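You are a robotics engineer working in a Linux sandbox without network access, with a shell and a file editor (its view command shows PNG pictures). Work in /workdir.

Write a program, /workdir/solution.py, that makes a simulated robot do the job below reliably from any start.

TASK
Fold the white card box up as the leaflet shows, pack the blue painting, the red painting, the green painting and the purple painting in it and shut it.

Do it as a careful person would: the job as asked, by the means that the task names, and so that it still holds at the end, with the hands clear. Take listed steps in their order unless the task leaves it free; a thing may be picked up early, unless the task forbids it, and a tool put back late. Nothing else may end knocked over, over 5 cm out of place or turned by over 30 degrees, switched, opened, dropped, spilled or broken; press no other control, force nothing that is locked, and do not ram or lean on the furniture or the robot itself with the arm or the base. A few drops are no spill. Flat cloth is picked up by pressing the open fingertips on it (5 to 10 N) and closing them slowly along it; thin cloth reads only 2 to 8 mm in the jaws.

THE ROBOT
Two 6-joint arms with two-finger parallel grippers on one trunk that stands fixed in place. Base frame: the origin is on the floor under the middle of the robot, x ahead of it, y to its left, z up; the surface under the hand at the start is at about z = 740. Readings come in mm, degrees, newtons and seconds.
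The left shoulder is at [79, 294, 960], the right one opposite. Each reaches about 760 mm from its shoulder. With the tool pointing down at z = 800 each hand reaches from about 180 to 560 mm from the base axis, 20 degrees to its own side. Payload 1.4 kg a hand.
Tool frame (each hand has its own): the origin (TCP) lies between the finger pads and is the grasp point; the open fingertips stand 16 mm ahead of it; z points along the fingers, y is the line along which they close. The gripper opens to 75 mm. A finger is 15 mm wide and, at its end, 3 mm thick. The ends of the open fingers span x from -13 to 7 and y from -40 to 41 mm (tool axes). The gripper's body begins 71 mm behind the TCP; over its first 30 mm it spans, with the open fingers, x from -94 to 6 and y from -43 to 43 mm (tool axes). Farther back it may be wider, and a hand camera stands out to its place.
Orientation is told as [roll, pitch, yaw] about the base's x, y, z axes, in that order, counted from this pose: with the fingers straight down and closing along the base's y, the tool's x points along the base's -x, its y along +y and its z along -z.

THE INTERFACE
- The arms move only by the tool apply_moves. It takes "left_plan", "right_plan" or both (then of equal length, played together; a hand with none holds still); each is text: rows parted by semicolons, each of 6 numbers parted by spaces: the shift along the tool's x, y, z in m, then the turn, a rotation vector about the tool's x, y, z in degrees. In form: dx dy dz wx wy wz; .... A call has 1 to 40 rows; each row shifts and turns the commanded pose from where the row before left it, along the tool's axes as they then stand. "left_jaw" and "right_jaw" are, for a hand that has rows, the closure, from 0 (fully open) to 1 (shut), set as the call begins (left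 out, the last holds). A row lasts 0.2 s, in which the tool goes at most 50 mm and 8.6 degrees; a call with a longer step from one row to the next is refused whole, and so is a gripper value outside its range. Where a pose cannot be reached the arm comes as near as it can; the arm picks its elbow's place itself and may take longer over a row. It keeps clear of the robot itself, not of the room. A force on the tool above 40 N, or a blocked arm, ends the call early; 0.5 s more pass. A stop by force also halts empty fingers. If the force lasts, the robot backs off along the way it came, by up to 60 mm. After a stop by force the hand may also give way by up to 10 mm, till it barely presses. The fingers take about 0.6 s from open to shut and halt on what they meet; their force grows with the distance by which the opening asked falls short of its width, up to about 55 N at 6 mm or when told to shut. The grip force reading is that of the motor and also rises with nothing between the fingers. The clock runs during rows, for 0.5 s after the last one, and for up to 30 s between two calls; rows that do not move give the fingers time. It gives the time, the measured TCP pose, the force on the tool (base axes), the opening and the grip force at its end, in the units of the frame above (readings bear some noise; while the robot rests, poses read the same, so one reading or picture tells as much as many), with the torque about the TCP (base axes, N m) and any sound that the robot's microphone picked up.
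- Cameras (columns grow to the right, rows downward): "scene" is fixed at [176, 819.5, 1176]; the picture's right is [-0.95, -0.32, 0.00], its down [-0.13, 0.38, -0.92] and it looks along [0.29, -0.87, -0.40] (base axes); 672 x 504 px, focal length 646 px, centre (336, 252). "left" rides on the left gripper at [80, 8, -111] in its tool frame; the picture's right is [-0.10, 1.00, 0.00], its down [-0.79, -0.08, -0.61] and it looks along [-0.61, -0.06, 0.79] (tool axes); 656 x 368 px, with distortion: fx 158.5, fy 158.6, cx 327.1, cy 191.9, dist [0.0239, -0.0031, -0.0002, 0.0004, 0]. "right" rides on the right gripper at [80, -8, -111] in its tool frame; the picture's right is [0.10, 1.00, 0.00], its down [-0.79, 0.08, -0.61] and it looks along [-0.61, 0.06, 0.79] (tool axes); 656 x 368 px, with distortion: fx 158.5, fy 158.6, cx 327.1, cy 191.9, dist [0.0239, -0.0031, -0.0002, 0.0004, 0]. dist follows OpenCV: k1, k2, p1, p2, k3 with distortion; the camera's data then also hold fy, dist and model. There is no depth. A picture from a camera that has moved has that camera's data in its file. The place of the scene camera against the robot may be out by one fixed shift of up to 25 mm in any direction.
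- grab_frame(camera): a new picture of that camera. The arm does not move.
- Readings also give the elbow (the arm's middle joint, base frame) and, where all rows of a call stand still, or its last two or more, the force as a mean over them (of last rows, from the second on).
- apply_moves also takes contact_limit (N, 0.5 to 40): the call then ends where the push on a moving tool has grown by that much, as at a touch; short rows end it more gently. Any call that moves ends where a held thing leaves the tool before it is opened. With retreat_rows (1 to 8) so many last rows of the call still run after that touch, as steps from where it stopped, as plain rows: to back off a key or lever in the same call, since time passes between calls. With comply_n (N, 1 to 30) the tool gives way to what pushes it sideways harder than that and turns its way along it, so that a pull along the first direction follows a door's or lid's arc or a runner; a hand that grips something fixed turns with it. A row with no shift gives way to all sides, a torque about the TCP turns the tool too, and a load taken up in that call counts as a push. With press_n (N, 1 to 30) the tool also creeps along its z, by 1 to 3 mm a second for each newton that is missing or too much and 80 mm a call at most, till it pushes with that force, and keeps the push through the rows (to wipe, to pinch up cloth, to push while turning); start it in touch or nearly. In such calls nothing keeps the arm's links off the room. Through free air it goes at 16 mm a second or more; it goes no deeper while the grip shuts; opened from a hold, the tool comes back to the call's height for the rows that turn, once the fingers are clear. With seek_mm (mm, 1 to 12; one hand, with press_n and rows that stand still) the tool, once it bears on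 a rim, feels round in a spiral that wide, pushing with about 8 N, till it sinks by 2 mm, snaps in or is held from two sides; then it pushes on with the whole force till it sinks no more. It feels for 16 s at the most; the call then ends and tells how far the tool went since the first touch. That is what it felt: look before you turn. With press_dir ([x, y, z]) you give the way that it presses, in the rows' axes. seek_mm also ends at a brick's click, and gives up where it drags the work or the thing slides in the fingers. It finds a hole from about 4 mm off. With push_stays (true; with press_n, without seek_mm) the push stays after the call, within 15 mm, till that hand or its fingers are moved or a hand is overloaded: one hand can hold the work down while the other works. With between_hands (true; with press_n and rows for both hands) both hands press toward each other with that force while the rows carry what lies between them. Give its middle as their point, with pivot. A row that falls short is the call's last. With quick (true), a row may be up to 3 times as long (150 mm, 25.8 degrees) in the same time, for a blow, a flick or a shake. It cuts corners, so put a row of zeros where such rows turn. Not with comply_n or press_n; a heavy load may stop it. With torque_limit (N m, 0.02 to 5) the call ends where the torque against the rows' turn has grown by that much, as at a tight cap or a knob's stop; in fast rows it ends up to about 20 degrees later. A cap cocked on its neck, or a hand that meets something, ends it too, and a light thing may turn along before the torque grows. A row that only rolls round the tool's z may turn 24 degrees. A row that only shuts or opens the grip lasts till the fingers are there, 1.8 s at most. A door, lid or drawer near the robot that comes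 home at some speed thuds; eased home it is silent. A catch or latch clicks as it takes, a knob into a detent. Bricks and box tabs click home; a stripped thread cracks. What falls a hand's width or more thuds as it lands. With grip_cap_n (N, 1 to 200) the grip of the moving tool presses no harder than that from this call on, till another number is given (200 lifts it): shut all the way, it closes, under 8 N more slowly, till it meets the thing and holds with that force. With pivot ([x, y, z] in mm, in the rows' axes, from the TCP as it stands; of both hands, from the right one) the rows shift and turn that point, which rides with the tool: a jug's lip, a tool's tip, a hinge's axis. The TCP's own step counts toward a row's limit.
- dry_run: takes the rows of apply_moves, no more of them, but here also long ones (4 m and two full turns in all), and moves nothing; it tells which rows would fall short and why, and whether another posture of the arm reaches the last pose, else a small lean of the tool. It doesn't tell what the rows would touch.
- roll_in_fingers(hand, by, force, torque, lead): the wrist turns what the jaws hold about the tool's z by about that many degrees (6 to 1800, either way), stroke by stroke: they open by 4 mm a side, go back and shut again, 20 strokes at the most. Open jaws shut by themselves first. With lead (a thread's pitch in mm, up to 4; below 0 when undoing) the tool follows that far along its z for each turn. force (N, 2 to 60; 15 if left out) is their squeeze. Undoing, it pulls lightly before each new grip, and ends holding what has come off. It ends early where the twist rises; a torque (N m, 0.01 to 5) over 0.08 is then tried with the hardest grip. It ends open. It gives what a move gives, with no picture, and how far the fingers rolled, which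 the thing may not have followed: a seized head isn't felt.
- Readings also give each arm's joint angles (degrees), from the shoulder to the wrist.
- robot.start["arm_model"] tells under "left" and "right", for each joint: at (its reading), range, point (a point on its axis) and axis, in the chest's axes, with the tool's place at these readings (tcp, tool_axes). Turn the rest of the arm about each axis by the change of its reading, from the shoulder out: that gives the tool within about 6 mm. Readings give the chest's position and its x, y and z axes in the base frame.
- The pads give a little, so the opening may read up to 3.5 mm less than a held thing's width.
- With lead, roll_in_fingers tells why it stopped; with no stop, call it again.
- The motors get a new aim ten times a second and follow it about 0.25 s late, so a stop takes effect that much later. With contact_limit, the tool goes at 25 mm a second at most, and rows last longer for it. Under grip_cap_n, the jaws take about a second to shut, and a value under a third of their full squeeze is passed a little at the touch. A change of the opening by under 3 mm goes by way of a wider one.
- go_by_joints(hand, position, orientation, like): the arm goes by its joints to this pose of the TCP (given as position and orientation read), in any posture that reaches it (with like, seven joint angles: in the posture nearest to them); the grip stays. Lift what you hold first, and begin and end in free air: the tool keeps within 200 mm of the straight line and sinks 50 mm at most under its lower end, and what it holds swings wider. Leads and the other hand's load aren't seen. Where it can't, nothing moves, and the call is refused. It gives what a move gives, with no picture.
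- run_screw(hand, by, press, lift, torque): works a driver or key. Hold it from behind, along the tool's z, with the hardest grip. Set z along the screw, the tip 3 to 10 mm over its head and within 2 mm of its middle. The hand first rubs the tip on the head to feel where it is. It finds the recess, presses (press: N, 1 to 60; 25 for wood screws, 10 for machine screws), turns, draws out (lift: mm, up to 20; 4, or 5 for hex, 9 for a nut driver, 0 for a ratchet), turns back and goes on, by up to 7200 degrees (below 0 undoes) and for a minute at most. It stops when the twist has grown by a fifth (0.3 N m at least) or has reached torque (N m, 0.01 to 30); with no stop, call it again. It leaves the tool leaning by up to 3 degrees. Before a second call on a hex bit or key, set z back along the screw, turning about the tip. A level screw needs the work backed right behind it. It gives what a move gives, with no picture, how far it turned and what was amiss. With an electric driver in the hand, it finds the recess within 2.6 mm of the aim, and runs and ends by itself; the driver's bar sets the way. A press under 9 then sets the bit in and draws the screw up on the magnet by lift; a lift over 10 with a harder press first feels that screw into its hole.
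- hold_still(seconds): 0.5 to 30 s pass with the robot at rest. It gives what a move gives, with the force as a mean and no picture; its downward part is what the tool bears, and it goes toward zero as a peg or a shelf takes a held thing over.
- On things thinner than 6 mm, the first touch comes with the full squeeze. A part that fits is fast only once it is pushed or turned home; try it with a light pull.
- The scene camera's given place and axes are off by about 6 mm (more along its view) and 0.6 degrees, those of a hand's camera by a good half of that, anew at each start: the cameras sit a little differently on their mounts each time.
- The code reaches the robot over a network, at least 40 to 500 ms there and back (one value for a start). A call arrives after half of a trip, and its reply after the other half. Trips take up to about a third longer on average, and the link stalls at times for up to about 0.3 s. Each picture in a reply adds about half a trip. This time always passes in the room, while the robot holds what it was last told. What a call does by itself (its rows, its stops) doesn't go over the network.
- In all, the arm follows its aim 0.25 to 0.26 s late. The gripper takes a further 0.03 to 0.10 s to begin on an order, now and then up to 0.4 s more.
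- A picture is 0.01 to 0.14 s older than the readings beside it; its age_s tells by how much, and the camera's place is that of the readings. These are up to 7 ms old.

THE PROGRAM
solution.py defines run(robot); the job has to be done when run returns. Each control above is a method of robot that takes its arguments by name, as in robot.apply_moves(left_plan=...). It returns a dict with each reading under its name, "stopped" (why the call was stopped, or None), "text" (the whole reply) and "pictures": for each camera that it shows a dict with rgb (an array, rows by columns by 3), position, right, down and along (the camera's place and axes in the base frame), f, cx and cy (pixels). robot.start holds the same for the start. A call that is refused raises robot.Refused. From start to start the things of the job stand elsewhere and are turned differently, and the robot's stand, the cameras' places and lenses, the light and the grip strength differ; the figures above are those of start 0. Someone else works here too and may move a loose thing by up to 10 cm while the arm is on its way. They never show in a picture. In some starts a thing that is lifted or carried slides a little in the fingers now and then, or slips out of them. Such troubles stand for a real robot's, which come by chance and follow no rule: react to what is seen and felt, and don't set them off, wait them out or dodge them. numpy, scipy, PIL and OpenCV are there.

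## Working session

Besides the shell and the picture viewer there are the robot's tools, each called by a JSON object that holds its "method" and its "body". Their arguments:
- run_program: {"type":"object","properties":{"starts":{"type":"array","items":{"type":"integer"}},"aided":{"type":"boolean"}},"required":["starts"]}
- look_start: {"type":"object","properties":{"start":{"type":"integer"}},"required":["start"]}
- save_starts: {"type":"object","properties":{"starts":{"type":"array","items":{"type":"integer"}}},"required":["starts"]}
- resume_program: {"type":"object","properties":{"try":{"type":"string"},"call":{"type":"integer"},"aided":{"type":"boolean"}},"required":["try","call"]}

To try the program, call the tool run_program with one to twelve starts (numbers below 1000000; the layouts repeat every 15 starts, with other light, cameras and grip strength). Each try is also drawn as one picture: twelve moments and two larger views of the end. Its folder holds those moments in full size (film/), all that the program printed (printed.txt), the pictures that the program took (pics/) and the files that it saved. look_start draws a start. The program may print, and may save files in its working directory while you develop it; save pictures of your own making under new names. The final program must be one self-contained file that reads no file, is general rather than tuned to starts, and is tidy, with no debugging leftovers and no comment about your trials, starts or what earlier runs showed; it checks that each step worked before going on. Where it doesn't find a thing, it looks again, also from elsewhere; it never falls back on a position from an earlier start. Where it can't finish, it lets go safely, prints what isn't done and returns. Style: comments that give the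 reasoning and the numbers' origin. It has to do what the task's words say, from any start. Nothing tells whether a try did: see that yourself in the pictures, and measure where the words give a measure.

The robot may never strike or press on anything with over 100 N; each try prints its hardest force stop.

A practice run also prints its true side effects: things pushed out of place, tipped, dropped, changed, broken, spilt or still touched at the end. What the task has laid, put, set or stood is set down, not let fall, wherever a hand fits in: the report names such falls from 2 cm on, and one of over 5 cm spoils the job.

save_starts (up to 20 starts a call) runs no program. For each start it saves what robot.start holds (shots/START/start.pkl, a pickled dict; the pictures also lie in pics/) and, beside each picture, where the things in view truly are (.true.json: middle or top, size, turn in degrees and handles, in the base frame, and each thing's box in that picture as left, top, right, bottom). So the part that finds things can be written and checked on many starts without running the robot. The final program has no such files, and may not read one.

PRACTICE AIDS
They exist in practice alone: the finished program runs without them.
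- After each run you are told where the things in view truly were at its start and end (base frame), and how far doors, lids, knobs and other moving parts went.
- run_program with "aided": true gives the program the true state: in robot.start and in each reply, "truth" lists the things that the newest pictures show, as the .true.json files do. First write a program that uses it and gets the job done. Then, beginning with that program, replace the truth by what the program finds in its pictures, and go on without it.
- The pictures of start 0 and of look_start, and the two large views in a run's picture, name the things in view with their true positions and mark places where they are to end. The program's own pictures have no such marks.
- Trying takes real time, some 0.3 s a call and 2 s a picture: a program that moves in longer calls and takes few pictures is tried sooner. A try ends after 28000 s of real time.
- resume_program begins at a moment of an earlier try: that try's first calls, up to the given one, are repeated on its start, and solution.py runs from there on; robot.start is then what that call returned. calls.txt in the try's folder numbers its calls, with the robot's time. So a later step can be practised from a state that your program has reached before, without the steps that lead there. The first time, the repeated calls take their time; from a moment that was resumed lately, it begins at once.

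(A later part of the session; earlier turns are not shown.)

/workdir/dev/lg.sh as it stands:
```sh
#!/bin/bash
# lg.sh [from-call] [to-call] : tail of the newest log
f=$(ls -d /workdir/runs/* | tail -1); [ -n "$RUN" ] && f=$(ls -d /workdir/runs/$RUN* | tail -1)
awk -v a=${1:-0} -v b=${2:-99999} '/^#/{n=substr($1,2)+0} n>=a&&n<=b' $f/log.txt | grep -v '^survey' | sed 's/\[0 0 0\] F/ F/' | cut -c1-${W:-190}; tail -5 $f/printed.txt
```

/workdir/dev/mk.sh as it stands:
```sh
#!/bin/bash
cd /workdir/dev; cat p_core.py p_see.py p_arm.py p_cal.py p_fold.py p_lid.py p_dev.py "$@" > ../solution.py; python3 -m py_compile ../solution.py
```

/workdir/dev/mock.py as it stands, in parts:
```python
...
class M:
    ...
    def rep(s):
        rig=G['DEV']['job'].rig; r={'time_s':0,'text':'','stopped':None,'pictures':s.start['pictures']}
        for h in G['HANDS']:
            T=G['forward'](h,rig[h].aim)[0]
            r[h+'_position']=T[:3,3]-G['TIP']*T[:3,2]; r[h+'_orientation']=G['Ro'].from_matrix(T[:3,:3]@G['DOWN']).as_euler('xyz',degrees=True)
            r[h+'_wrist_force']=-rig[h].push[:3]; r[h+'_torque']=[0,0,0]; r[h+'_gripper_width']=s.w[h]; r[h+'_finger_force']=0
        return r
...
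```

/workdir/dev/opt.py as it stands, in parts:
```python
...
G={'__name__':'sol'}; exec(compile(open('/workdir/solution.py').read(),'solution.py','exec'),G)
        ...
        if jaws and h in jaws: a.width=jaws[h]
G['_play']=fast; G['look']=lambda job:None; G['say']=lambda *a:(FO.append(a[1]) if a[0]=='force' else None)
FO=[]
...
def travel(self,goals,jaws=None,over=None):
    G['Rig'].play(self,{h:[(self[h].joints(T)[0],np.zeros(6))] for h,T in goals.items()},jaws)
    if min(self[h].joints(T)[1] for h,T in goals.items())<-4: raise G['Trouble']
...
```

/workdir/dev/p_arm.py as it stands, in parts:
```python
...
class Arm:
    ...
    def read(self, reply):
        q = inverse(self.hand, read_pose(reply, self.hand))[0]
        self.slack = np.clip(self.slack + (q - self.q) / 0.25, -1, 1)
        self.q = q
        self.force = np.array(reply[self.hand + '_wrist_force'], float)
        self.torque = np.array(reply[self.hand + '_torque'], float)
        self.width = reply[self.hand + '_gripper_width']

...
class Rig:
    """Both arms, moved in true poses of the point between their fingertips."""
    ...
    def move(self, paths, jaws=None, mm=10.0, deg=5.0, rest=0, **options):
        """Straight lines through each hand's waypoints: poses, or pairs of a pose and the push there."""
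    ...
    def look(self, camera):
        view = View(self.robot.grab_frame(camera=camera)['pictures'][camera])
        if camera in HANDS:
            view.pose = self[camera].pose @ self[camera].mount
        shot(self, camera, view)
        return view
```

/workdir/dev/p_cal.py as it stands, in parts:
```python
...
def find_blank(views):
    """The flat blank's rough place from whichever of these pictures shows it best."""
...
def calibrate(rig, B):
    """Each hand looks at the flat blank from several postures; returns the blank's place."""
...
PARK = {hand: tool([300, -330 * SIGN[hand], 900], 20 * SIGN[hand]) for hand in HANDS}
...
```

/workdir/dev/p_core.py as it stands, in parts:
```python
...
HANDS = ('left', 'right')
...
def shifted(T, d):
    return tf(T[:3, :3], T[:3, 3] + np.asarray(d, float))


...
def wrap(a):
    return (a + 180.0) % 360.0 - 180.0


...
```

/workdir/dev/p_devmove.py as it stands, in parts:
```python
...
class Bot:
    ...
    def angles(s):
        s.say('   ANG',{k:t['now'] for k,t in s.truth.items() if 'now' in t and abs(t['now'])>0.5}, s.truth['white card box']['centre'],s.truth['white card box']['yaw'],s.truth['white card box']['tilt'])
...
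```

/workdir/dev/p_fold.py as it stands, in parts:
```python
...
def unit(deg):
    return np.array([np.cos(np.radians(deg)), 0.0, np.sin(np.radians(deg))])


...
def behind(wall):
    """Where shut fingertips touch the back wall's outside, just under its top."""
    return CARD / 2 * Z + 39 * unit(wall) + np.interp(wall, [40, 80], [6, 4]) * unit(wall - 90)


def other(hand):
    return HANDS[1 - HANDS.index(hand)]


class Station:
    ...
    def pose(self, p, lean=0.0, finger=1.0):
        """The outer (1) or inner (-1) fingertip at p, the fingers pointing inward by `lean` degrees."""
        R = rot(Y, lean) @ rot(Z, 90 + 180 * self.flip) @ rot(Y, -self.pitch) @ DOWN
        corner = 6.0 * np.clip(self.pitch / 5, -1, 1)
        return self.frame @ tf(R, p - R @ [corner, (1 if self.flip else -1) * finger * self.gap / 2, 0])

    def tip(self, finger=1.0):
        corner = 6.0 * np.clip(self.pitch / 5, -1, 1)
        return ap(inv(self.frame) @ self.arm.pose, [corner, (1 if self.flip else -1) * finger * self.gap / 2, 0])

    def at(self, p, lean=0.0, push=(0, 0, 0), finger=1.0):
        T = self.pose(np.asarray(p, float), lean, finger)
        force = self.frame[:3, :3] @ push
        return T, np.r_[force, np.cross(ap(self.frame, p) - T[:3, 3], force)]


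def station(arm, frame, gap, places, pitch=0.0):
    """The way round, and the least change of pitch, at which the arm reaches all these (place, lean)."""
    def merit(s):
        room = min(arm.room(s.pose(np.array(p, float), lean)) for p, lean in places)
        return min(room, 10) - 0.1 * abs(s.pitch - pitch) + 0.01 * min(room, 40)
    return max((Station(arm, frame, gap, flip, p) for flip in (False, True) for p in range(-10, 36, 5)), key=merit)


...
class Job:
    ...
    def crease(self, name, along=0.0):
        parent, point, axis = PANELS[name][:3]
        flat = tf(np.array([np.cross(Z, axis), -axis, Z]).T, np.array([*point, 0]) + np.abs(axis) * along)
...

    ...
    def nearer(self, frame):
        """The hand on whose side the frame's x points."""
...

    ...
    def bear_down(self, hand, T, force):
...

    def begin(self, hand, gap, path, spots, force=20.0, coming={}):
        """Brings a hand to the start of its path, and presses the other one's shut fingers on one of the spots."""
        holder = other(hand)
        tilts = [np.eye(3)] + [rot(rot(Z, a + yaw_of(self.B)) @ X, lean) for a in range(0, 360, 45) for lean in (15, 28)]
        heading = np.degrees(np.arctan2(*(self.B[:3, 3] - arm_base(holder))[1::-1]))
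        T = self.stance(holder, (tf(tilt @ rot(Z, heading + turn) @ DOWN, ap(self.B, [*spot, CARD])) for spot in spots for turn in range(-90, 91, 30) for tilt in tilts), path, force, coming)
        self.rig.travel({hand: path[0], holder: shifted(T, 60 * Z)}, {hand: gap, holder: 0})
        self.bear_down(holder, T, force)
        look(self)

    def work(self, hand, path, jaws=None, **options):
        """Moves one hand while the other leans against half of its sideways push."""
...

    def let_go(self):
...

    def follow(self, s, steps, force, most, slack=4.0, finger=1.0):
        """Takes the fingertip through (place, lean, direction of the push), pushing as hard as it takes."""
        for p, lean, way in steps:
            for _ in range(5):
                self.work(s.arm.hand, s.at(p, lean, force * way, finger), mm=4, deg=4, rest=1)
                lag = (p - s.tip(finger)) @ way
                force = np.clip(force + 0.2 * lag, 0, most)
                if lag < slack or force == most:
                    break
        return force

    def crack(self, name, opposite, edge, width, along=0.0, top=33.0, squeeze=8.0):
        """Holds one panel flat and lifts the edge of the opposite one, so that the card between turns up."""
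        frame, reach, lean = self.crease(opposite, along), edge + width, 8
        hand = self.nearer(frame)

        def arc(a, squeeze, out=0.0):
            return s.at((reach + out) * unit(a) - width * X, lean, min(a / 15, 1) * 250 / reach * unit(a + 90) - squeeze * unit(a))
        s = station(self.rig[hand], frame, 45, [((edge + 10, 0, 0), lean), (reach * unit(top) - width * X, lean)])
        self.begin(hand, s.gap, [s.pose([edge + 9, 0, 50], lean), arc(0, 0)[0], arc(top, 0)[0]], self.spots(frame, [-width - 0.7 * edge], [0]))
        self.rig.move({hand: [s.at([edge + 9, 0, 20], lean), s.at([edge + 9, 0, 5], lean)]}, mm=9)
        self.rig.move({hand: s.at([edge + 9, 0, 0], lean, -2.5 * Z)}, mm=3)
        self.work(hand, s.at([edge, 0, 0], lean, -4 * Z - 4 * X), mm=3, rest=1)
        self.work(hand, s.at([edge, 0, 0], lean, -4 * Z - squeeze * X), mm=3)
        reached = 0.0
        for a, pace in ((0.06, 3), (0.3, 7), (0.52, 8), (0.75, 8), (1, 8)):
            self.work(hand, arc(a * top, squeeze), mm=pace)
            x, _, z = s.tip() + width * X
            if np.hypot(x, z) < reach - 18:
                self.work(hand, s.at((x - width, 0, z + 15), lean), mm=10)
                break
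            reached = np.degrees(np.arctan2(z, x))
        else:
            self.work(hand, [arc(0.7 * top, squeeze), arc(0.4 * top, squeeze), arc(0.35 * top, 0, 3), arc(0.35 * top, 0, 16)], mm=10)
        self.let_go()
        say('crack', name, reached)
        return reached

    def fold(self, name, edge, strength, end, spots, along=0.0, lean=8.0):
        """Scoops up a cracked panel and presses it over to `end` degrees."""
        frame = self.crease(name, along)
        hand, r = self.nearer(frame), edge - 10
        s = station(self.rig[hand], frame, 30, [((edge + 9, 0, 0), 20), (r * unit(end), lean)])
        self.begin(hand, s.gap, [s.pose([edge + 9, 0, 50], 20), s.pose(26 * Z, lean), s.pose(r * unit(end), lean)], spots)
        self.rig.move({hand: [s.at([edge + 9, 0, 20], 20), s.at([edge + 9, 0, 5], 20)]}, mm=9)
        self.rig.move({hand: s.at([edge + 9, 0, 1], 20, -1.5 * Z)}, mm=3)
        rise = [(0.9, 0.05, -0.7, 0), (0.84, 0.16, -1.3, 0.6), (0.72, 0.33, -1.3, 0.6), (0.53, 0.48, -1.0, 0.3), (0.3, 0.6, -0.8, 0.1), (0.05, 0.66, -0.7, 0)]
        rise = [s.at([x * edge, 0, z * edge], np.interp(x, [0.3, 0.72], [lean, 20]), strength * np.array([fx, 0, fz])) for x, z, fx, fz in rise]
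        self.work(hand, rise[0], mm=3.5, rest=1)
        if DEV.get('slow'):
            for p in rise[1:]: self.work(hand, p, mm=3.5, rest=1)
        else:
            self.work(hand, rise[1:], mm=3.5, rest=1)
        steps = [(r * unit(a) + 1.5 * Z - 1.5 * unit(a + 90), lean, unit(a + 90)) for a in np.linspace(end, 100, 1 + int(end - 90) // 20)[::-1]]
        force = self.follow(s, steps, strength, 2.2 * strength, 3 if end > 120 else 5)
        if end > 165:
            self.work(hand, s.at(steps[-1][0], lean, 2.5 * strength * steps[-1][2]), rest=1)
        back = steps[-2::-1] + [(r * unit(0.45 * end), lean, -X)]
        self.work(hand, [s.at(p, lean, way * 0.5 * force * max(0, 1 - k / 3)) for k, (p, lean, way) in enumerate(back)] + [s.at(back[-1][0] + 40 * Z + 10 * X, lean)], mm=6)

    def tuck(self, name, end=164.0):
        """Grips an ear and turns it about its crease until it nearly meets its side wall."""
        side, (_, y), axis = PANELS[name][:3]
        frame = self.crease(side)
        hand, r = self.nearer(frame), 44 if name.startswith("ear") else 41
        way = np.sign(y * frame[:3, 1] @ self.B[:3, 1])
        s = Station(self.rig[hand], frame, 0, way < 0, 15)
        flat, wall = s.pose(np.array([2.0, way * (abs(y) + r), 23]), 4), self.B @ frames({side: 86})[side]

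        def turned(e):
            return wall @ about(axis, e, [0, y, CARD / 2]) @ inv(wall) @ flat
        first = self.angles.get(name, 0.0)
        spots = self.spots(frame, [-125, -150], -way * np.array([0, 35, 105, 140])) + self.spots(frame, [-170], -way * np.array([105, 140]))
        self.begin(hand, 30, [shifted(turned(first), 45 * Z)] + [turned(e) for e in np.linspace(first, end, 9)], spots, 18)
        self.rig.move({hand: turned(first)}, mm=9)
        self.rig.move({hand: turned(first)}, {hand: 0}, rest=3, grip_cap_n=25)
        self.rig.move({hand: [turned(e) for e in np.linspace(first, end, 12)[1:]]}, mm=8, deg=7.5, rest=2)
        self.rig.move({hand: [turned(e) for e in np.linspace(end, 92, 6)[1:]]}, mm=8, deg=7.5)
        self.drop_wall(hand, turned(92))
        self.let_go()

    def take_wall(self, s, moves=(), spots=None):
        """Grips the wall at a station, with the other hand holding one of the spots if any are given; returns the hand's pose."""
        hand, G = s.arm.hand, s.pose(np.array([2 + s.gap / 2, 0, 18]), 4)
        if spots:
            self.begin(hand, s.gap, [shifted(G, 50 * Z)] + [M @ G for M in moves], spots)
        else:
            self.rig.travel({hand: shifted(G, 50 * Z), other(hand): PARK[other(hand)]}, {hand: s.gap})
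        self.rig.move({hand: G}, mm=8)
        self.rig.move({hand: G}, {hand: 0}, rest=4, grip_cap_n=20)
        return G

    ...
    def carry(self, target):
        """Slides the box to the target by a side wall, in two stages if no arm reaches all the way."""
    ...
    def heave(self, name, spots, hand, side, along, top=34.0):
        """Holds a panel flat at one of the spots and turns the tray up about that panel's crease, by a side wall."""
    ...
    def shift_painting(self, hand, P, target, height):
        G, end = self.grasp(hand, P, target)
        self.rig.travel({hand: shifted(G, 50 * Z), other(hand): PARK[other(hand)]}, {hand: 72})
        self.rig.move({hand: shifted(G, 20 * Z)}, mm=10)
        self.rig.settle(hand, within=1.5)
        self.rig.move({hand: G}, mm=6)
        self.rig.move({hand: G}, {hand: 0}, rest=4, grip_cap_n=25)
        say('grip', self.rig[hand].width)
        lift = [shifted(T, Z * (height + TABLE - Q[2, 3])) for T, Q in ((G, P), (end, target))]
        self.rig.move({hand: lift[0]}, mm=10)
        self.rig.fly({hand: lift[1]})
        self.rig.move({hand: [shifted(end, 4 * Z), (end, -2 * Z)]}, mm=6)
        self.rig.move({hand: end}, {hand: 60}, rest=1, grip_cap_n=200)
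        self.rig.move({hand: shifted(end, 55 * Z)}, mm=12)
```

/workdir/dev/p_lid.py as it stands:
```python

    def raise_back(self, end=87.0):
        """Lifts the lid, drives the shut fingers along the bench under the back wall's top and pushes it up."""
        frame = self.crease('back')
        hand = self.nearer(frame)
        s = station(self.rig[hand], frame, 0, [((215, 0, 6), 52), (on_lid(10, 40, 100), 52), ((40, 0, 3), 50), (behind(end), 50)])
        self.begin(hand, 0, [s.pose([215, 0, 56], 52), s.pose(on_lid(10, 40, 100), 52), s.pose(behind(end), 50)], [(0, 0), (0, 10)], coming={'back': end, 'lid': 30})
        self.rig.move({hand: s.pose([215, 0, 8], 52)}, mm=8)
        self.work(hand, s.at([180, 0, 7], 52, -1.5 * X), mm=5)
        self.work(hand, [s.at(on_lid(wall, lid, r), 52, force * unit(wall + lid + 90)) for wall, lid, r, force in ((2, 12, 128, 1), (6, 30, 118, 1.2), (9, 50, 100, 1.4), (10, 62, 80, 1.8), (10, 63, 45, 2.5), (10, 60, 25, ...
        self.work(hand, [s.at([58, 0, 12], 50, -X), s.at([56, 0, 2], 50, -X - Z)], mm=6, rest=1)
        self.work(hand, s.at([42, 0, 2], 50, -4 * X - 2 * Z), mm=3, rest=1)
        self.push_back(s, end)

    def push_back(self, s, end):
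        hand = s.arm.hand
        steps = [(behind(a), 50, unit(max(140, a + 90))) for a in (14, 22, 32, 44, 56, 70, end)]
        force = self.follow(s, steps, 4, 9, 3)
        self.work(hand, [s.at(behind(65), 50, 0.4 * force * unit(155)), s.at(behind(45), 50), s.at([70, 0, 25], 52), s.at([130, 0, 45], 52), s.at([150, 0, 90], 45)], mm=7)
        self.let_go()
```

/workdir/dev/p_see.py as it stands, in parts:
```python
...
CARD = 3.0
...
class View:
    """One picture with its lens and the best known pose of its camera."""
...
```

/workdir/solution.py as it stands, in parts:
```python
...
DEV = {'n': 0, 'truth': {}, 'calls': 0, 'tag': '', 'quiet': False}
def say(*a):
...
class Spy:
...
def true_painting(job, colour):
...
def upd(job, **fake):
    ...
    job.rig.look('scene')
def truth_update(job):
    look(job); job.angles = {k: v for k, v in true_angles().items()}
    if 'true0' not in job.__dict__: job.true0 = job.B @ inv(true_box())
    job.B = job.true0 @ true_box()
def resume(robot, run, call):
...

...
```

```bash
cd /workdir/dev; python3 - <<'E'
s=open('p_fold.py').read()
s=s.replace('''        if DEV.get('slow'):
            for p in rise[1:]: self.work(hand, p, mm=3.5, rest=1)
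        else:
            self.work(hand, rise[1:], mm=3.5, rest=1)
''','''        self.work(hand, rise[1:], mm=3.5, rest=1)
''')
s=s.replace('''        self.bear_down(holder, T, force)
        look(self)
''','''        peek(self)
        self.bear_down(holder, T, force)
''')
s=s.replace('''            self.rig.travel({hand: shifted(G, 50 * Z), other(hand): PARK[other(hand)]}, {hand: s.gap})
        self.rig.move({hand: G}, mm=8)''','''            self.rig.travel({hand: shifted(G, 50 * Z), other(hand): PARK[other(hand)]}, {hand: s.gap})
            peek(self, [hand])
        self.rig.move({hand: G}, mm=8)''')
s=s.replace('''{hand: 72})
''','''{hand: 72})
        peek(self, [hand])
''')
open('p_fold.py','w').write(s)
s=open('p_dev.py').read()
s=s.replace('''def truth_update(job):''','''def peek(job, hands=HANDS):
    if not DEV.get('mock'):
        for h in hands: job.rig.look(h)
        job.rig.look('scene')
def truth_update(job):''')
open('p_dev.py','w').write(s)
s=open('opt.py').read()
s=s.replace("G['look']=lambda job:None;","G['look']=G['peek']=lambda *a:None;")
open('opt.py','w').write(s)
E
cat > e31.py <<'E'

def script(job, first=0):
    def park():
        for c,hand,t in (('blue','left',pose(330,410,0)),('green','left',pose(440,410,0)),('red','right',pose(330,-410,0)),('purple','right',pose(440,-410,0))):
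            job.shift_painting(hand,true_painting(job,c),t,25)
    def need(k,v): assert DEV.get('mock') or job.angles[k]>v,(k,job.angles[k])
    def fold(*a): job.fold(*a); job.let_go()
    steps=[('park',park,{}),
      ('crackR',lambda:job.crack('sideR','sideL',43.1,183),dict(sideR=6)),
      ('crackL',lambda:job.crack('sideL','sideR',43.1,183),dict(sideL=6)),
      ('sideR',lambda:fold('sideR',43.1,4.8,148,[(-48.5,0)]),dict(sideR=81)),
      ('sideL',lambda:fold('sideL',43.1,4.8,148,[(48.5,0)]),dict(sideL=81)),
      ('carryR',lambda:job.carry(pose(450,50,-122)),{}),
      ('earR',lambda:job.tuck('earR'),dict(earR=85)),
      ('heelR',lambda:job.tuck('heelR',171),dict(heelR=92)),
      ('carryL',lambda:job.carry(pose(450,-50,-58)),{}),
      ('earL',lambda:job.tuck('earL'),dict(earL=85)),
      ('heelL',lambda:job.tuck('heelL',171),dict(heelL=92)),
      ('carryH',lambda:job.carry(pose(420,80,-65)),{}),
      ('heave',lambda:job.heave('front',[(30,-86),(45,-86)],'left','sideL',20),dict(front=7)),
      ('carryF',lambda:job.carry(pose(385,-50,5)),{}),
      ('crease',job.crease_roll,dict(front=20,top=47,inner=2)),
      ('roll',job.roll_front,dict(front=89,top=89,inner=90,sideR=89,sideL=89)),
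      ('carryW',lambda:job.carry(pose(310,0,-90)),{}),
      ('crackwR',lambda:job.crack('wingR','wingL',35.2,174,189),dict(wingR=6)),
      ('crackwL',lambda:job.crack('wingL','wingR',35.2,174,189),dict(wingL=6)),
      ('wingR',lambda:fold('wingR',35.2,5.5,174,[(-48,189)],189),dict(wingR=95)),
      ('wingL',lambda:fold('wingL',35.2,5.5,174,[(48,189)],189),dict(wingL=95)),
      ('carryP',lambda:job.carry(pose(430,-180,18)),{}),
      ('heaveP',lambda:job.heave('flap',[(x,263) for x in (-30,0,30)],'right','sideL',20,50),dict(flap=15)),
      ('flap',lambda:fold('flap',35.7,5,98,[(x,160) for x in (-30,0,30)],0,22),dict(flap=47)),
      ('back',job.raise_back,dict(back=44,lid=28))]
    names=[s[0] for s in steps]
    for tag,do,want in steps[names.index(first) if first else 0:]:
        DEV['tag']=tag; do(); upd(job,**want); say('== done',tag,DEV['calls'])
        for k,v in want.items():
            if k!='inner' or v>10: need(k,v-max(4,v/5) if v>10 else 2)
def run(robot):
    DEV['brief']=True
    if DEV.get('mock'):
        rig,job=resume(robot,12,31)
    else:
        robot=Spy(robot); rig=Rig(robot)
        B=find_blank([View(p) for p in robot.start['pictures'].values()]); DEV['B']=B
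        B=calibrate(rig,B); job=DEV['job']=Job(rig,B)
    upd(job); script(job)
E
./mk.sh e31.py; time python3 mock.py 13
```

```text
405 lines
park           hands 339 table  56 trunk 116 joints  17 reach   6
crackR         hands  77 table  67 trunk 123 joints  21 reach  34
crackL         hands  15 table  64 trunk 106 joints  22 reach  46
sideR          hands  40 table  19 trunk  97 joints  22 reach  60
sideL          hands  16 table  61 trunk  40 joints  32 reach  43
carryR         hands  58 table  84 trunk  92 joints  29 reach  44
earR           hands   9 table  83 trunk  50 joints  21 reach  20
heelR          hands  11 table  82 trunk  60 joints  12 reach  20
carryL         hands  69 table 103 trunk 103 joints  25 reach  38
earL           hands  15 table  75 trunk  40 joints  25 reach  34
heelL          hands  15 table  68 trunk 109 joints  17 reach  34
carryH         hands  87 table  89 trunk 119 joints  25 reach  47
heave          hands  23 table  48 trunk  34 joints  25 reach  72
carryF         hands  42 table  76 trunk  90 joints  25 reach  30
crease         hands  48 table  25 trunk  99 joints  25 reach  29
roll           hands  30 table  25 trunk 100 joints  32 reach  59
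carryW         hands  38 table  86 trunk  37 joints   8 reach  12
crackwR        hands  59 table  77 trunk  82 joints   8 reach  11
crackwL        hands  66 table  72 trunk 137 joints  21 reach  17
wingR          hands  16 table  39 trunk 118 joints  21 reach  13
wingL          hands   9 table  48 trunk 127 joints  22 reach  17
carryP         hands  38 table  86 trunk  44 joints   8 reach  13
heaveP         hands  53 table  34 trunk  44 joints   9 reach  60
flap           hands  24 table  52 trunk  25 joints  20 reach  84
back           hands  11 table  21 trunk  45 joints  32 reach  59
real	0m32.817s
user	0m31.957s
sys	0m0.301s
```

{"method": "run_program", "body": {"starts": [13], "aided": true}}

```text
start 13: the program crashed; ended at 560 s after 291 calls; force stops 0; side effects: art box is still touched; picture: runs/054_start13/film.png
truly, at the start (base frame, mm): white card box middle [405.0, -11.0, 741.0], turned -105.0 degrees; blue painting middle [413.0, 195.0, 748.0], turned -118.0 degrees; white card box inside top [407.0, -11.0, 743.0], turned -105.0 degrees; red painting middle [397.0, -276.0, 748.0], turned 41.0 degrees; green painting middle [638.0, 208.0, 748.0], turned 61.0 degrees; purple painting middle [588.0, -276.0, 748.0], turned 140.0 degrees; white card box left front ear middle [345.0, 122.0, 741.0], turned to -0.0 degrees (shut 90.0, open 0.0); white card box wall top middle [294.0, 19.0, 741.0], turned to -0.0 degrees (shut 90.0, open 0.0); white card box inner wall middle [270.0, 25.0, 741.0], turned to 0.0 degrees (shut 90.0, open 0.0); white card box front wall middle [318.0, 12.0, 741.0], turned to -0.0 degrees (shut 90.0, open 0.0); white card box left side middle [435.0, 98.0, 741.0], turned to 0.0 degrees (shut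 90.0, open 0.0); white card box right front ear middle [287.0, -96.0, 741.0], turned to -0.0 degrees (shut 90.0, open 0.0); white card box right side middle [376.0, -120.0, 741.0], turned to 0.0 degrees (shut 90.0, open 0.0); white card box left back ear middle [522.0, 75.0, 741.0], turned to 0.0 degrees (shut 90.0, open 0.0); white card box right back ear middle [463.0, -143.0, 741.0], turned to 0.0 degrees (shut 90.0, open 0.0); white card box back wall middle [493.0, -34.0, 741.0], turned to -0.0 degrees (shut 90.0, open 0.0)
truly, at the end (base frame, mm): white card box middle [389.0, -53.0, 741.0], turned 4.0 degrees; blue painting middle [336.0, 407.0, 748.0], turned 180.0 degrees; white card box inside top [389.0, -51.0, 743.0], turned 4.0 degrees; red painting middle [327.0, -411.0, 748.0], turned -1.0 degrees; green painting middle [447.0, 405.0, 748.0], turned 180.0 degrees; purple painting middle [434.0, -410.0, 748.0], turned 180.0 degrees; white card box back wall middle [383.0, 38.0, 741.0], turned to 0.2 degrees (shut 90.0, open 0.0); white card box inner wall middle [397.0, -177.0, 777.0], turned to 1.4 degrees (shut 90.0, open 0.0); white card box left back ear middle [313.0, 8.0, 767.0], turned to 88.6 degrees (shut 90.0, open 0.0); white card box right back ear middle [455.0, 18.0, 766.0], turned to 88.2 degrees (shut 90.0, open 0.0); white card box wall top middle [396.0, -165.0, 756.0], turned to 44.4 degrees (shut 90.0, open 0.0); white card box front wall middle [395.0, -143.0, 747.0], turned to 15.1 degrees (shut 90.0, open 0.0); white card box left front ear middle [324.0, -125.0, 768.0], turned to 85.4 degrees (shut 90.0, open 0.0); white card box left side middle [293.0, -59.0, 763.0], turned to 78.6 degrees (shut 90.0, open 0.0); white card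 box right side middle [483.0, -47.0, 763.0], turned to 81.8 degrees (shut 90.0, open 0.0); white card box lid middle [377.0, 123.0, 742.0], turned to -0.1 degrees (shut 90.0, open 0.0)
truly, parts that move: white card box left front ear turns from 90 (shut) to 0 (open) degrees: -0 at the start, -11 to 163.1 on the way, 85.4 at the end; white card box wall top turns from 90 (shut) to 0 (open) degrees: -0 at the start, -0.4 to 89 on the way, 44.4 at the end; white card box inner wall turns from 90 (shut) to 0 (open) degrees: 0 at the start, -0.1 to 11.2 on the way, 1.4 at the end; white card box front wall turns from 90 (shut) to 0 (open) degrees: -0 at the start, -1.8 to 87.9 on the way, 15.1 at the end; white card box left side turns from 90 (shut) to 0 (open) degrees: 0 at the start, -0.1 to 139.7 on the way, 78.6 at the end; white card box right front ear turns from 90 (shut) to 0 (open) degrees: -0 at the start, -16.4 to 163.6 on the way, 87 at the end; white card box right side turns from 90 (shut) to 0 (open) degrees: 0 at the start, -0.1 to 142 on the way, 81.8 at the end; white card box left back ear turns from 90 (shut) to 0 (open) degrees: 0 at the start, -10.9 to 166.2 on the way, 88.6 at the end
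Traceback (most recent call last):
  File "solution.py", line 1307, in run
    upd(job); script(job)
              ~~~~~~^^^^^
  File "solution.py", line 1298, in script
    if k!='inner' or v>10: need(k,v-max(4,v/5) if v>10 else 2)
                           ~~~~^^^^^^^^^^^^^^^^^^^^^^^^^^^^^^^
  File "solution.py", line 1267, in need
    def need(k,v): assert DEV.get('mock') or job.angles[k]>v,(k,job.angles[k])
                          ^^^^^^^^^^^^^^^^^^^^^^^^^^^^^^^^^^
AssertionError: ('front', 15.1)
```

```bash
cd /workdir; dev/lg.sh | grep -e '==' -e TEXT -e Error -e Stopped -e Trouble | tr '\n' ';' | cut -c1-1500; echo; dev/lg.sh | tail -25 | cut -c1-170
```

```text
== done park 78;== done crackR 96;== done crackL 115;== done sideR 137;== done sideL 157;== done carryR 166;== done earR 182;== done heelR 199;== done carryL 208;== done earL 224;== done heelL 241;== done carryH 250;== done heave 266;== done carryF 275;== done crease 291;AssertionError: ('front', 15.1);

#263 heave l[-94 20 17] e[0 0 -2] F[-1 -2 0] w2 box(423 77 742 y-65 t0)
#264 heave l[-94 20 18] e[0 1 -2] F[0 -1 1] w30 sideL=79.2
== done heave 266
#271 carryF r[95 6 21] e[1 1 -1] F[0 -1 1] w3 sideR=85.1 box(425 76 741 y-65 t0)
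#272 carryF r[130 3 23] e[2 2 2] F[0 -3 0] w3 box(389 -53 743 y4 t1)
#273 carryF r[130 3 23] e[2 2 1] F[0 0 0] w30 sideR=81.9
== done carryF 275
hold [0. 50. 3.] 20.28
force 17.27
#281 crease l[-5 52 4] e[-5 2 -2] F[1 0 21] w0 box(389 -53 741 y4 t0)
#282 crease r[-8 -157 8] e[0 -2 2] F[0 -1 2] w30 front=7.3
#283 crease r[-8 -141 12] e[0 3 6] F[-1 -4 0] w31 inner=-0.1 front=9.9
#284 crease r[-8 -129 44] e[0 2 5] F[-1 -4 -1] w31 top=6.1 inner=5.2 front=27.1
#285 crease r[-8 -102 71] e[0 4 3] F[0 -2 -1] w31 top=8.6 inner=7.3 front=49.2
#286 crease r[-8 -67 86] e[0 4 3] F[-2 -3 0] w31 front=74.7
#287 crease r[-6 -62 65] e[2 7 6] F[-2 -3 2] w16 earL=89.0 top=4.7 inner=3.9 front=87.9 earR=89.1
#288 crease r[-5 -68 41] e[3 3 6] F[0 -2 1] w16 earL=87.7 top=2.3 inner=1.5 front=82.6 earR=88.0
#289 crease r[-7 -112 8] e[1 0 1] F[-3 -2 16] w19 earL=85.4 top=89.0 inner=11.2 front=-0.1 earR=87.0
#290 crease r[-9 -121 80] e[-1 0 2] F[-2 1 -1] w41 top=44.4 inner=1.4 front=15.1
== done crease 291
                           ~~~~^^^^^^^^^^^^^^^^^^^^^^^^^^^^^^^
  File "solution.py", line 1267, in need
    def need(k,v): assert DEV.get('mock') or job.angles[k]>v,(k,job.angles[k])
                          ^^^^^^^^^^^^^^^^^^^^^^^^^^^^^^^^^^
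AssertionError: ('front', 15.1)
```

```bash
cd /workdir/dev; sed -i "s/dict(front=20,top=47,inner=2)/dict(front=14,top=44,inner=2)/; s/'heelR',171/'heelR',175/; s/'heelL',171/'heelL',175/" e31.py; sed -n '/^def script/,/^def run/p' e31.py | head -n -1 > p_script.py; cat > e32.py <<'E'
def run(robot):
    DEV['brief']=True
    rig,job=resume(robot,54,291); upd(job); script(job,'roll')
E
./mk.sh p_script.py e32.py
```

```text
(no output)
```

{"method": "resume_program", "body": {"try": "054_start13", "call": 291, "aided": true}}

```text
start 13: the program crashed; ended at 767 s after 113 calls; force stops 0; side effects: none; picture: runs/055_start13/film.png
truly, at the start (base frame, mm): white card box middle [405.0, -11.0, 741.0], turned -105.0 degrees; blue painting middle [413.0, 195.0, 748.0], turned -118.0 degrees; white card box inside top [407.0, -11.0, 743.0], turned -105.0 degrees; red painting middle [397.0, -276.0, 748.0], turned 41.0 degrees; green painting middle [638.0, 208.0, 748.0], turned 61.0 degrees; purple painting middle [588.0, -276.0, 748.0], turned 140.0 degrees; white card box left front ear middle [345.0, 122.0, 741.0], turned to -0.0 degrees (shut 90.0, open 0.0); white card box wall top middle [294.0, 19.0, 741.0], turned to -0.0 degrees (shut 90.0, open 0.0); white card box inner wall middle [270.0, 25.0, 741.0], turned to 0.0 degrees (shut 90.0, open 0.0); white card box front wall middle [318.0, 12.0, 741.0], turned to -0.0 degrees (shut 90.0, open 0.0); white card box left side middle [435.0, 98.0, 741.0], turned to 0.0 degrees (shut 90.0, open 0.0); white card box right front ear middle [287.0, -96.0, 741.0], turned to -0.0 degrees (shut 90.0, open 0.0); white card box right side middle [376.0, -120.0, 741.0], turned to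 0.0 degrees (shut 90.0, open 0.0); white card box left back ear middle [522.0, 75.0, 741.0], turned to 0.0 degrees (shut 90.0, open 0.0); white card box right back ear middle [463.0, -143.0, 741.0], turned to 0.0 degrees (shut 90.0, open 0.0); white card box back wall middle [493.0, -34.0, 741.0], turned to -0.0 degrees (shut 90.0, open 0.0)
truly, at the end (base frame, mm): white card box middle [316.0, 2.0, 742.0], turned -91.0 degrees; blue painting middle [336.0, 407.0, 748.0], turned 180.0 degrees; white card box inside top [318.0, 2.0, 743.0], turned -91.0 degrees; red painting middle [327.0, -411.0, 748.0], turned -1.0 degrees; green painting middle [447.0, 405.0, 748.0], turned 180.0 degrees; purple painting middle [434.0, -410.0, 748.0], turned 180.0 degrees; white card box left lid wing middle [496.0, 92.0, 756.0], turned to 67.2 degrees (shut 90.0, open 0.0); white card box right lid wing middle [493.0, -86.0, 757.0], turned to 97.6 degrees (shut 90.0, open 0.0); white card box lid middle [492.0, -1.0, 741.0], turned to 0.1 degrees (shut 90.0, open 0.0); white card box lid flap middle [573.0, -3.0, 742.0], turned to 0.3 degrees (shut 90.0, open 0.0); white card box right back ear middle [381.0, -67.0, 764.0], turned to 88.1 degrees (shut 90.0, open 0.0); white card box left back ear middle [383.0, 68.0, 764.0], turned to 88.4 degrees (shut 90.0, open 0.0); white card box back wall middle [407.0, 0.0, 742.0], turned to -0.1 degrees (shut 90.0, open 0.0); white card box left side middle [317.0, 94.0, 763.0], turned to 88.6 degrees (shut 90.0, open 0.0); white card box right side middle [314.0, -90.0, 763.0], turned to 88.6 degrees (shut 90.0, open 0.0); white card box wall top middle [250.0, 3.0, 785.0], turned to 80.4 degrees (shut 90.0, open 0.0)
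truly, parts that move: white card box left front ear turns from 90 (shut) to 0 (open) degrees: -0 at the start, -11 to 163.1 on the way, 89.7 at the end; white card box wall top turns from 90 (shut) to 0 (open) degrees: -0 at the start, -0.4 to 89.5 on the way, 80.4 at the end; white card box inner wall turns from 90 (shut) to 0 (open) degrees: 0 at the start, -0.1 to 110.4 on the way, 98.6 at the end; white card box front wall turns from 90 (shut) to 0 (open) degrees: -0 at the start, -1.8 to 90.9 on the way, 89.4 at the end; white card box left side turns from 90 (shut) to 0 (open) degrees: 0 at the start, -0.1 to 139.7 on the way, 88.6 at the end; white card box right front ear turns from 90 (shut) to 0 (open) degrees: -0 at the start, -16.4 to 163.6 on the way, 89.5 at the end; white card box right side turns from 90 (shut) to 0 (open) degrees: 0 at the start, -0.1 to 142 on the way, 88.6 at the end; white card box left back ear turns from 90 (shut) to 0 (open) degrees: 0 at the start, -10.9 to 166.2 on the way, 88.4 at the end
Traceback (most recent call last):
  File "solution.py", line 1300, in run
    rig,job=resume(robot,54,291); upd(job); script(job,'roll')
                                            ~~~~~~^^^^^^^^^^^^
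  File "solution.py", line 1297, in script
    if k!='inner' or v>10: need(k,v-max(4,v/5) if v>10 else 2)
                           ~~~~^^^^^^^^^^^^^^^^^^^^^^^^^^^^^^^
  File "solution.py", line 1266, in need
    def need(k,v): assert DEV.get('mock') or job.angles[k]>v,(k,job.angles[k])
                          ^^^^^^^^^^^^^^^^^^^^^^^^^^^^^^^^^^
AssertionError: ('wingL', 67.2)
```

```bash
cd /workdir; dev/lg.sh | grep -e '==' -e TEXT -e Error -e Stopped -e Trouble | tr '\n' ';' | cut -c1-1500; echo; dev/lg.sh | tail -32 | cut -c1-170
```

```text
== done roll 315;== done carryW 324;== done crackwR 343;== done crackwL 362;== done wingR 383;== done wingL 404;AssertionError: ('wingL', 67.2);

== done crackwL 362
hold [-48. 189. 3.] 24.81
force 19.21
#371 wingR r[105 193 10] e[-2 -3 2] F[5 -3 0] w30 wingR=12.7
#372 wingR r[75 194 32] e[1 -2 6] F[6 -3 1] w30 wingR=85.3
#373 wingR r[63 193 31] e[-6 -2 2] F[5 -3 1] w30 wingR=109.4
#374 wingR r[58 194 30] e[-3 -1 2] F[4 -2 2] w30 wingR=119.4
#375 wingR r[52 194 25] e[-3 -1 3] F[3 0 3] w30 wingR=134.3
#376 wingR r[48 194 21] e[-2 -1 4] F[2 -2 4] w30 wingR=146.3
#377 wingR r[46 194 15] e[-5 -1 -1] F[2 -1 3] w30 wingR=158.3
#378 wingR r[45 195 9] e[0 1 0] F[1 -1 4] w30 wingR=172.0
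#380 wingR r[88 195 66] e[1 0 -1] F[0 0 -1] w30 wingR=97.6
== done wingR 383
hold [48. 189. 3.] 16.64
force 20.0
#392 wingL l[-106 193 10] e[0 -2 3] F[-5 -2 1] w30 wingL=9.6
#393 wingL l[-101 193 16] e[-27 -2 -10] F[-9 -3 0] w31 wingL=27.2
#394 wingL l[-99 193 19] e[-29 -2 -10] F[-10 -5 0] w31 wingL=32.8
 CLOSE hands -0 body-table 48 trunk 138 wingL
#395 wingL l[-47 194 26] e[23 0 -3] F[-3 2 0] w30 wingL=140.9
 CLOSE hands 5 body-table 48 trunk 138 wingL
#396 wingL l[-28 193 22] e[31 -1 -5] F[-2 -3 0] w30 wingL=69.9
 CLOSE hands 10 body-table 48 trunk 135 wingL
 CLOSE hands 9 body-table 48 trunk 123 wingL
 CLOSE hands 9 body-table 48 trunk 125 wingL
#401 wingL l[-85 195 62] e[1 1 -4] F[1 3 -1] w30 wingL=67.2
== done wingL 404
                           ~~~~^^^^^^^^^^^^^^^^^^^^^^^^^^^^^^^
  File "solution.py", line 1266, in need
    def need(k,v): assert DEV.get('mock') or job.angles[k]>v,(k,job.angles[k])
                          ^^^^^^^^^^^^^^^^^^^^^^^^^^^^^^^^^^
AssertionError: ('wingL', 67.2)
```

```bash
cd /workdir/dev
python3 - <<'E'
s=open('p_fold.py').read()
a=s.index('    def follow(self'); b=s.index('    def crack(self')
s=s[:a]+'''    def sweep(self, s, place, need, start, end):
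        """Pushes a panel round its crease, aiming a short stride ahead of the fingertip and as hard as it takes.

        For the angle a, place(a) gives the tip's place and the hand's lean, and need(a) the expected force. Returns the angle reached.
        """
        a, boost = start, 1.0
        for _ in range(24):
            aim = min(end, a + np.interp(a, [10, 70], [13, 24]))
            p, lean = place(aim)
            self.work(s.arm.hand, s.at(p, lean, boost * need(aim)), mm=5, deg=4, rest=1)
            lag = (p - s.tip()) @ unit(aim + 90)
            a = aim - np.degrees(lag / np.linalg.norm(p))
            boost = np.clip(boost + 0.15 * lag / np.linalg.norm(need(aim)), 0.6, 2.2)
            if a > end - 5 or (aim == end and boost == 2.2):
                break
        return a

'''+s[b:]
a=s.index('    def fold(self'); b=s.index('    def tuck(self')
s=s[:a]+'''    def fold(self, name, edge, strength, end, spots, along=0.0, lean=8.0):
        """Scoops up a cracked panel and presses it over to `end` degrees."""
        frame = self.crease(name, along)
        hand = self.nearer(frame)

        def place(a):
            return np.interp(a, [3, 45], [edge - 4, edge - 11]) * unit(a) + min(a / 60, 1) * CARD / 2 * (Z - unit(a + 90)), np.interp(a, [25, 65], [20, lean])

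        def need(a):
            return strength * np.interp(a, [15, 25, 45, 65], [1.3, 1.2, 1.0, 0.9]) * unit(max(146, a + 90))
        s = station(self.rig[hand], frame, 30, [((edge + 9, 0, 0), 20), place(end)])
        self.begin(hand, s.gap, [s.pose([edge + 9, 0, 50], 20), s.pose(*place(90)), s.pose(*place(end))], spots)
        self.rig.move({hand: [s.at([edge + 9, 0, 20], 20), s.at([edge + 9, 0, 5], 20)]}, mm=9)
        self.rig.move({hand: s.at([edge + 9, 0, 1], 20, -1.5 * Z)}, mm=3)
        self.work(hand, s.at(*place(3), -0.7 * strength * X), mm=3.5, rest=1)
        reached = self.sweep(s, place, need, 3, end)
        if reached > 160:
            self.work(hand, s.at(*place(end), 2.5 * need(end)), rest=1)
        back = [s.at(*place(a), 0.5 * need(a) * max(0, 1 - k / 3)) for k, a in enumerate(np.arange(reached - 18, 0.45 * reached, -18))]
        p = place(0.45 * reached)[0]
        self.work(hand, back + [s.at(p, lean), s.at(p + 40 * Z + 10 * X, lean)], mm=7)

'''+s[b:]
open('p_fold.py','w').write(s)
s=open('p_lid.py').read()
a=s.index("        steps = [(behind"); b=s.index("        self.work(hand, [s.at(behind(65)")
s=s[:a]+'''        self.sweep(s, lambda a: (behind(a), 50), lambda a: np.interp(a, [14, 50], [4, 5.5]) * unit(max(140, a + 90)), 5, end)
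'''+s[b:].replace("0.4 * force * unit(155)","2 * unit(155)")
s=s.replace("end=87.0","end=90.0")
open('p_lid.py','w').write(s)
E
cat > e32.py <<'E'
def run(robot):
    DEV['brief']=True
    rig,job=resume(robot,55,383); upd(job); script(job,'wingL')
E
./mk.sh p_script.py e32.py; python3 mock.py 13
```

```text
85 lines
wingL          hands  21 table  43 trunk 123 joints  20 reach  16
carryP         hands  55 table  84 trunk  52 joints   8 reach  12
heaveP         hands  52 table  34 trunk  44 joints   7 reach  11
flap           hands  16 table  46 trunk  66 joints  20 reach  40
back           hands   6 table  21 trunk  45 joints  28 reach  40
```

{"method": "resume_program", "body": {"try": "055_start13", "call": 383, "aided": true}}

```text
start 13: the program crashed; ended at 765 s after 24 calls; force stops 0; side effects: none; picture: runs/056_start13/film.png
truly, at the start (base frame, mm): white card box middle [405.0, -11.0, 741.0], turned -105.0 degrees; blue painting middle [413.0, 195.0, 748.0], turned -118.0 degrees; white card box inside top [407.0, -11.0, 743.0], turned -105.0 degrees; red painting middle [397.0, -276.0, 748.0], turned 41.0 degrees; green painting middle [638.0, 208.0, 748.0], turned 61.0 degrees; purple painting middle [588.0, -276.0, 748.0], turned 140.0 degrees; white card box left front ear middle [345.0, 122.0, 741.0], turned to -0.0 degrees (shut 90.0, open 0.0); white card box wall top middle [294.0, 19.0, 741.0], turned to -0.0 degrees (shut 90.0, open 0.0); white card box inner wall middle [270.0, 25.0, 741.0], turned to 0.0 degrees (shut 90.0, open 0.0); white card box front wall middle [318.0, 12.0, 741.0], turned to -0.0 degrees (shut 90.0, open 0.0); white card box left side middle [435.0, 98.0, 741.0], turned to 0.0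 degrees (shut 90.0, open 0.0); white card box right front ear middle [287.0, -96.0, 741.0], turned to -0.0 degrees (shut 90.0, open 0.0); white card box right side middle [376.0, -120.0, 741.0], turned to 0.0 degrees (shut 90.0, open 0.0); white card box left back ear middle [522.0, 75.0, 741.0], turned to 0.0 degrees (shut 90.0, open 0.0); white card box right back ear middle [463.0, -143.0, 741.0], turned to 0.0 degrees (shut 90.0, open 0.0); white card box back wall middle [493.0, -34.0, 741.0], turned to -0.0 degrees (shut 90.0, open 0.0)
truly, at the end (base frame, mm): white card box middle [316.0, 2.0, 742.0], turned -91.0 degrees; blue painting middle [336.0, 407.0, 748.0], turned 180.0 degrees; white card box inside top [318.0, 2.0, 743.0], turned -91.0 degrees; red painting middle [327.0, -411.0, 748.0], turned -1.0 degrees; green painting middle [447.0, 405.0, 748.0], turned 180.0 degrees; purple painting middle [434.0, -410.0, 748.0], turned 180.0 degrees; white card box left lid wing middle [496.0, 93.0, 756.0], turned to 64.0 degrees (shut 90.0, open 0.0); white card box right lid wing middle [493.0, -86.0, 757.0], turned to 97.6 degrees (shut 90.0, open 0.0); white card box lid middle [492.0, -1.0, 741.0], turned to 0.1 degrees (shut 90.0, open 0.0); white card box lid flap middle [573.0, -3.0, 742.0], turned to 0.3 degrees (shut 90.0, open 0.0); white card box left back ear middle [383.0, 68.0, 764.0], turned to 88.4 degrees (shut 90.0, open 0.0); white card box right back ear middle [381.0, -67.0, 764.0], turned to 88.1 degrees (shut 90.0, open 0.0); white card box back wall middle [407.0, 0.0, 742.0], turned to -0.1 degrees (shut 90.0, open 0.0); white card box left side middle [317.0, 94.0, 763.0], turned to 88.6 degrees (shut 90.0, open 0.0); white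 card box right side middle [314.0, -90.0, 763.0], turned to 88.6 degrees (shut 90.0, open 0.0); white card box wall top middle [250.0, 3.0, 785.0], turned to 80.4 degrees (shut 90.0, open 0.0)
truly, parts that move: white card box left front ear turns from 90 (shut) to 0 (open) degrees: -0 at the start, -0 to 108.6 on the way, 89.5 at the end; white card box wall top turns from 90 (shut) to 0 (open) degrees: -0 at the start, -0 to 89.5 on the way, 80.4 at the end; white card box inner wall turns from 90 (shut) to 0 (open) degrees: 0 at the start, 0 to 110.4 on the way, 98.6 at the end; white card box front wall turns from 90 (shut) to 0 (open) degrees: -0 at the start, -0 to 90.9 on the way, 89.4 at the end; white card box left side turns from 90 (shut) to 0 (open) degrees: 0 at the start, 0 to 91.9 on the way, 88.6 at the end; white card box right front ear turns from 90 (shut) to 0 (open) degrees: -0 at the start, -0 to 102.9 on the way, 89.5 at the end; white card box right side turns from 90 (shut) to 0 (open) degrees: 0 at the start, 0 to 90.6 on the way, 88.6 at the end; white card box left back ear turns from 90 (shut) to 0 (open) degrees: 0 at the start, 0 to 88.6 on the way, 88.4 at the end
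Traceback (most recent call last):
  File "solution.py", line 1308, in run
    rig,job=resume(robot,55,383); upd(job); script(job,'wingL')
                                            ~~~~~~^^^^^^^^^^^^^
  File "solution.py", line 1305, in script
    if k!='inner' or v>10: need(k,v-max(4,v/5) if v>10 else 2)
                           ~~~~^^^^^^^^^^^^^^^^^^^^^^^^^^^^^^^
  File "solution.py", line 1274, in need
    def need(k,v): assert DEV.get('mock') or job.angles[k]>v,(k,job.angles[k])
                          ^^^^^^^^^^^^^^^^^^^^^^^^^^^^^^^^^^
AssertionError: ('wingL', 64.0)
```

```bash
cd /workdir; dev/lg.sh | cut -c1-150
```

```text
#384 look scene earL=89.5 top?=80.4 inner?=98.5 front?=89.4 sideL=88.6 earR?=89.5 sideR=88.6 heelL=88.5 heelR=88.1 wingL=6.1 wingR=97.6 box(316 2 742 
hold [48. 189. 3.] 17.68
force 20.0
#393 wingL l[-106 193 9] e[-1 -2 3] F[-6 -4 0] w30 wingL=9.2
#394 wingL l[-104 192 16] e[-3 -2 3] F[-8 -1 -1] w31 wingL=20.8
#395 wingL l[-101 193 21] e[-6 -3 1] F[-7 -2 -2] w31 wingL=31.7
#396 wingL l[-99 193 23] e[-9 -2 1] F[-7 -3 0] w31 wingL=37.1
#397 wingL l[-95 193 27] e[-6 -2 4] F[-8 -2 1] w31 wingL=46.0
#398 wingL l[-70 194 36] e[13 -1 11] F[-4 -2 1] w30 wingL=93.6
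#399 wingL l[-59 193 23] e[0 -2 -2] F[-5 -4 3] w30 wingL=122.0
#400 wingL l[-66 193 14] e[-14 -2 -2] F[-5 0 4] w30 wingL=112.6
 CLOSE hands 12 body-table 49 trunk 133 wingL
#401 wingL l[-69 193 11] e[-19 -1 -1] F[-6 -3 5] w30 wingL=102.4
 CLOSE hands 10 body-table 49 trunk 131 wingL
#402 wingL l[-72 192 1] e[-25 -2 -8] F[-5 -2 6] w30 wingL=83.9
 CLOSE hands 10 body-table 48 trunk 125 wingL
 CLOSE hands 11 body-table 48 trunk 127 wingL
#404 wingL l[-86 193 62] e[-1 -1 -5] F[0 -2 -1] w30 wingL=64.0
== done wingL 407
                           ~~~~^^^^^^^^^^^^^^^^^^^^^^^^^^^^^^^
  File "solution.py", line 1274, in need
    def need(k,v): assert DEV.get('mock') or job.angles[k]>v,(k,job.angles[k])
                          ^^^^^^^^^^^^^^^^^^^^^^^^^^^^^^^^^^
AssertionError: ('wingL', 64.0)
```

```bash
cd /workdir/dev; python3 - <<'E'
s=open('p_fold.py').read()
a=s.index('        a, boost = start, 1.0'); b=s.index('    def crack(self')
s=s[:a]+'''        a, extra, tries = start, np.zeros(3), 0
        while a < end - 5 and tries < 4:
            aim = min(end, a + np.interp(a, [10, 70], [13, 20]))
            p, lean = place(aim)
            self.work(s.arm.hand, s.at(p, lean, need((a + aim) / 2) + extra), mm=5, deg=4, rest=1)
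            tip = s.tip()
            extra = 0.85 * extra + [0.14, 0, 0.35] * (p - tip)
            reached = aim - wrap(np.degrees(np.arctan2(p[2], p[0]) - np.arctan2(tip[2], tip[0])))
            a, tries = (reached, 0) if reached > a + 2 else (a, tries + 1)
        return a

'''+s[b:]
s=s.replace("strength * np.interp(a, [15, 25, 45, 65], [1.3, 1.2, 1.0, 0.9]) * unit(max(146, a + 90))","strength * np.interp(a, [8, 20, 35, 60], [1.3, 1.45, 1.3, 0.9]) * unit(np.interp(a, [20, 75, 180], [148, 165, 260]))")
s=s.replace("np.interp(a, [3, 45], [edge - 4, edge - 11])","np.interp(a, [3, 45, 100, 130], [edge - 4, edge - 11, edge - 11, edge - 9])")
open('p_fold.py','w').write(s)
E
./mk.sh p_script.py e32.py
```

```text
(no output)
```

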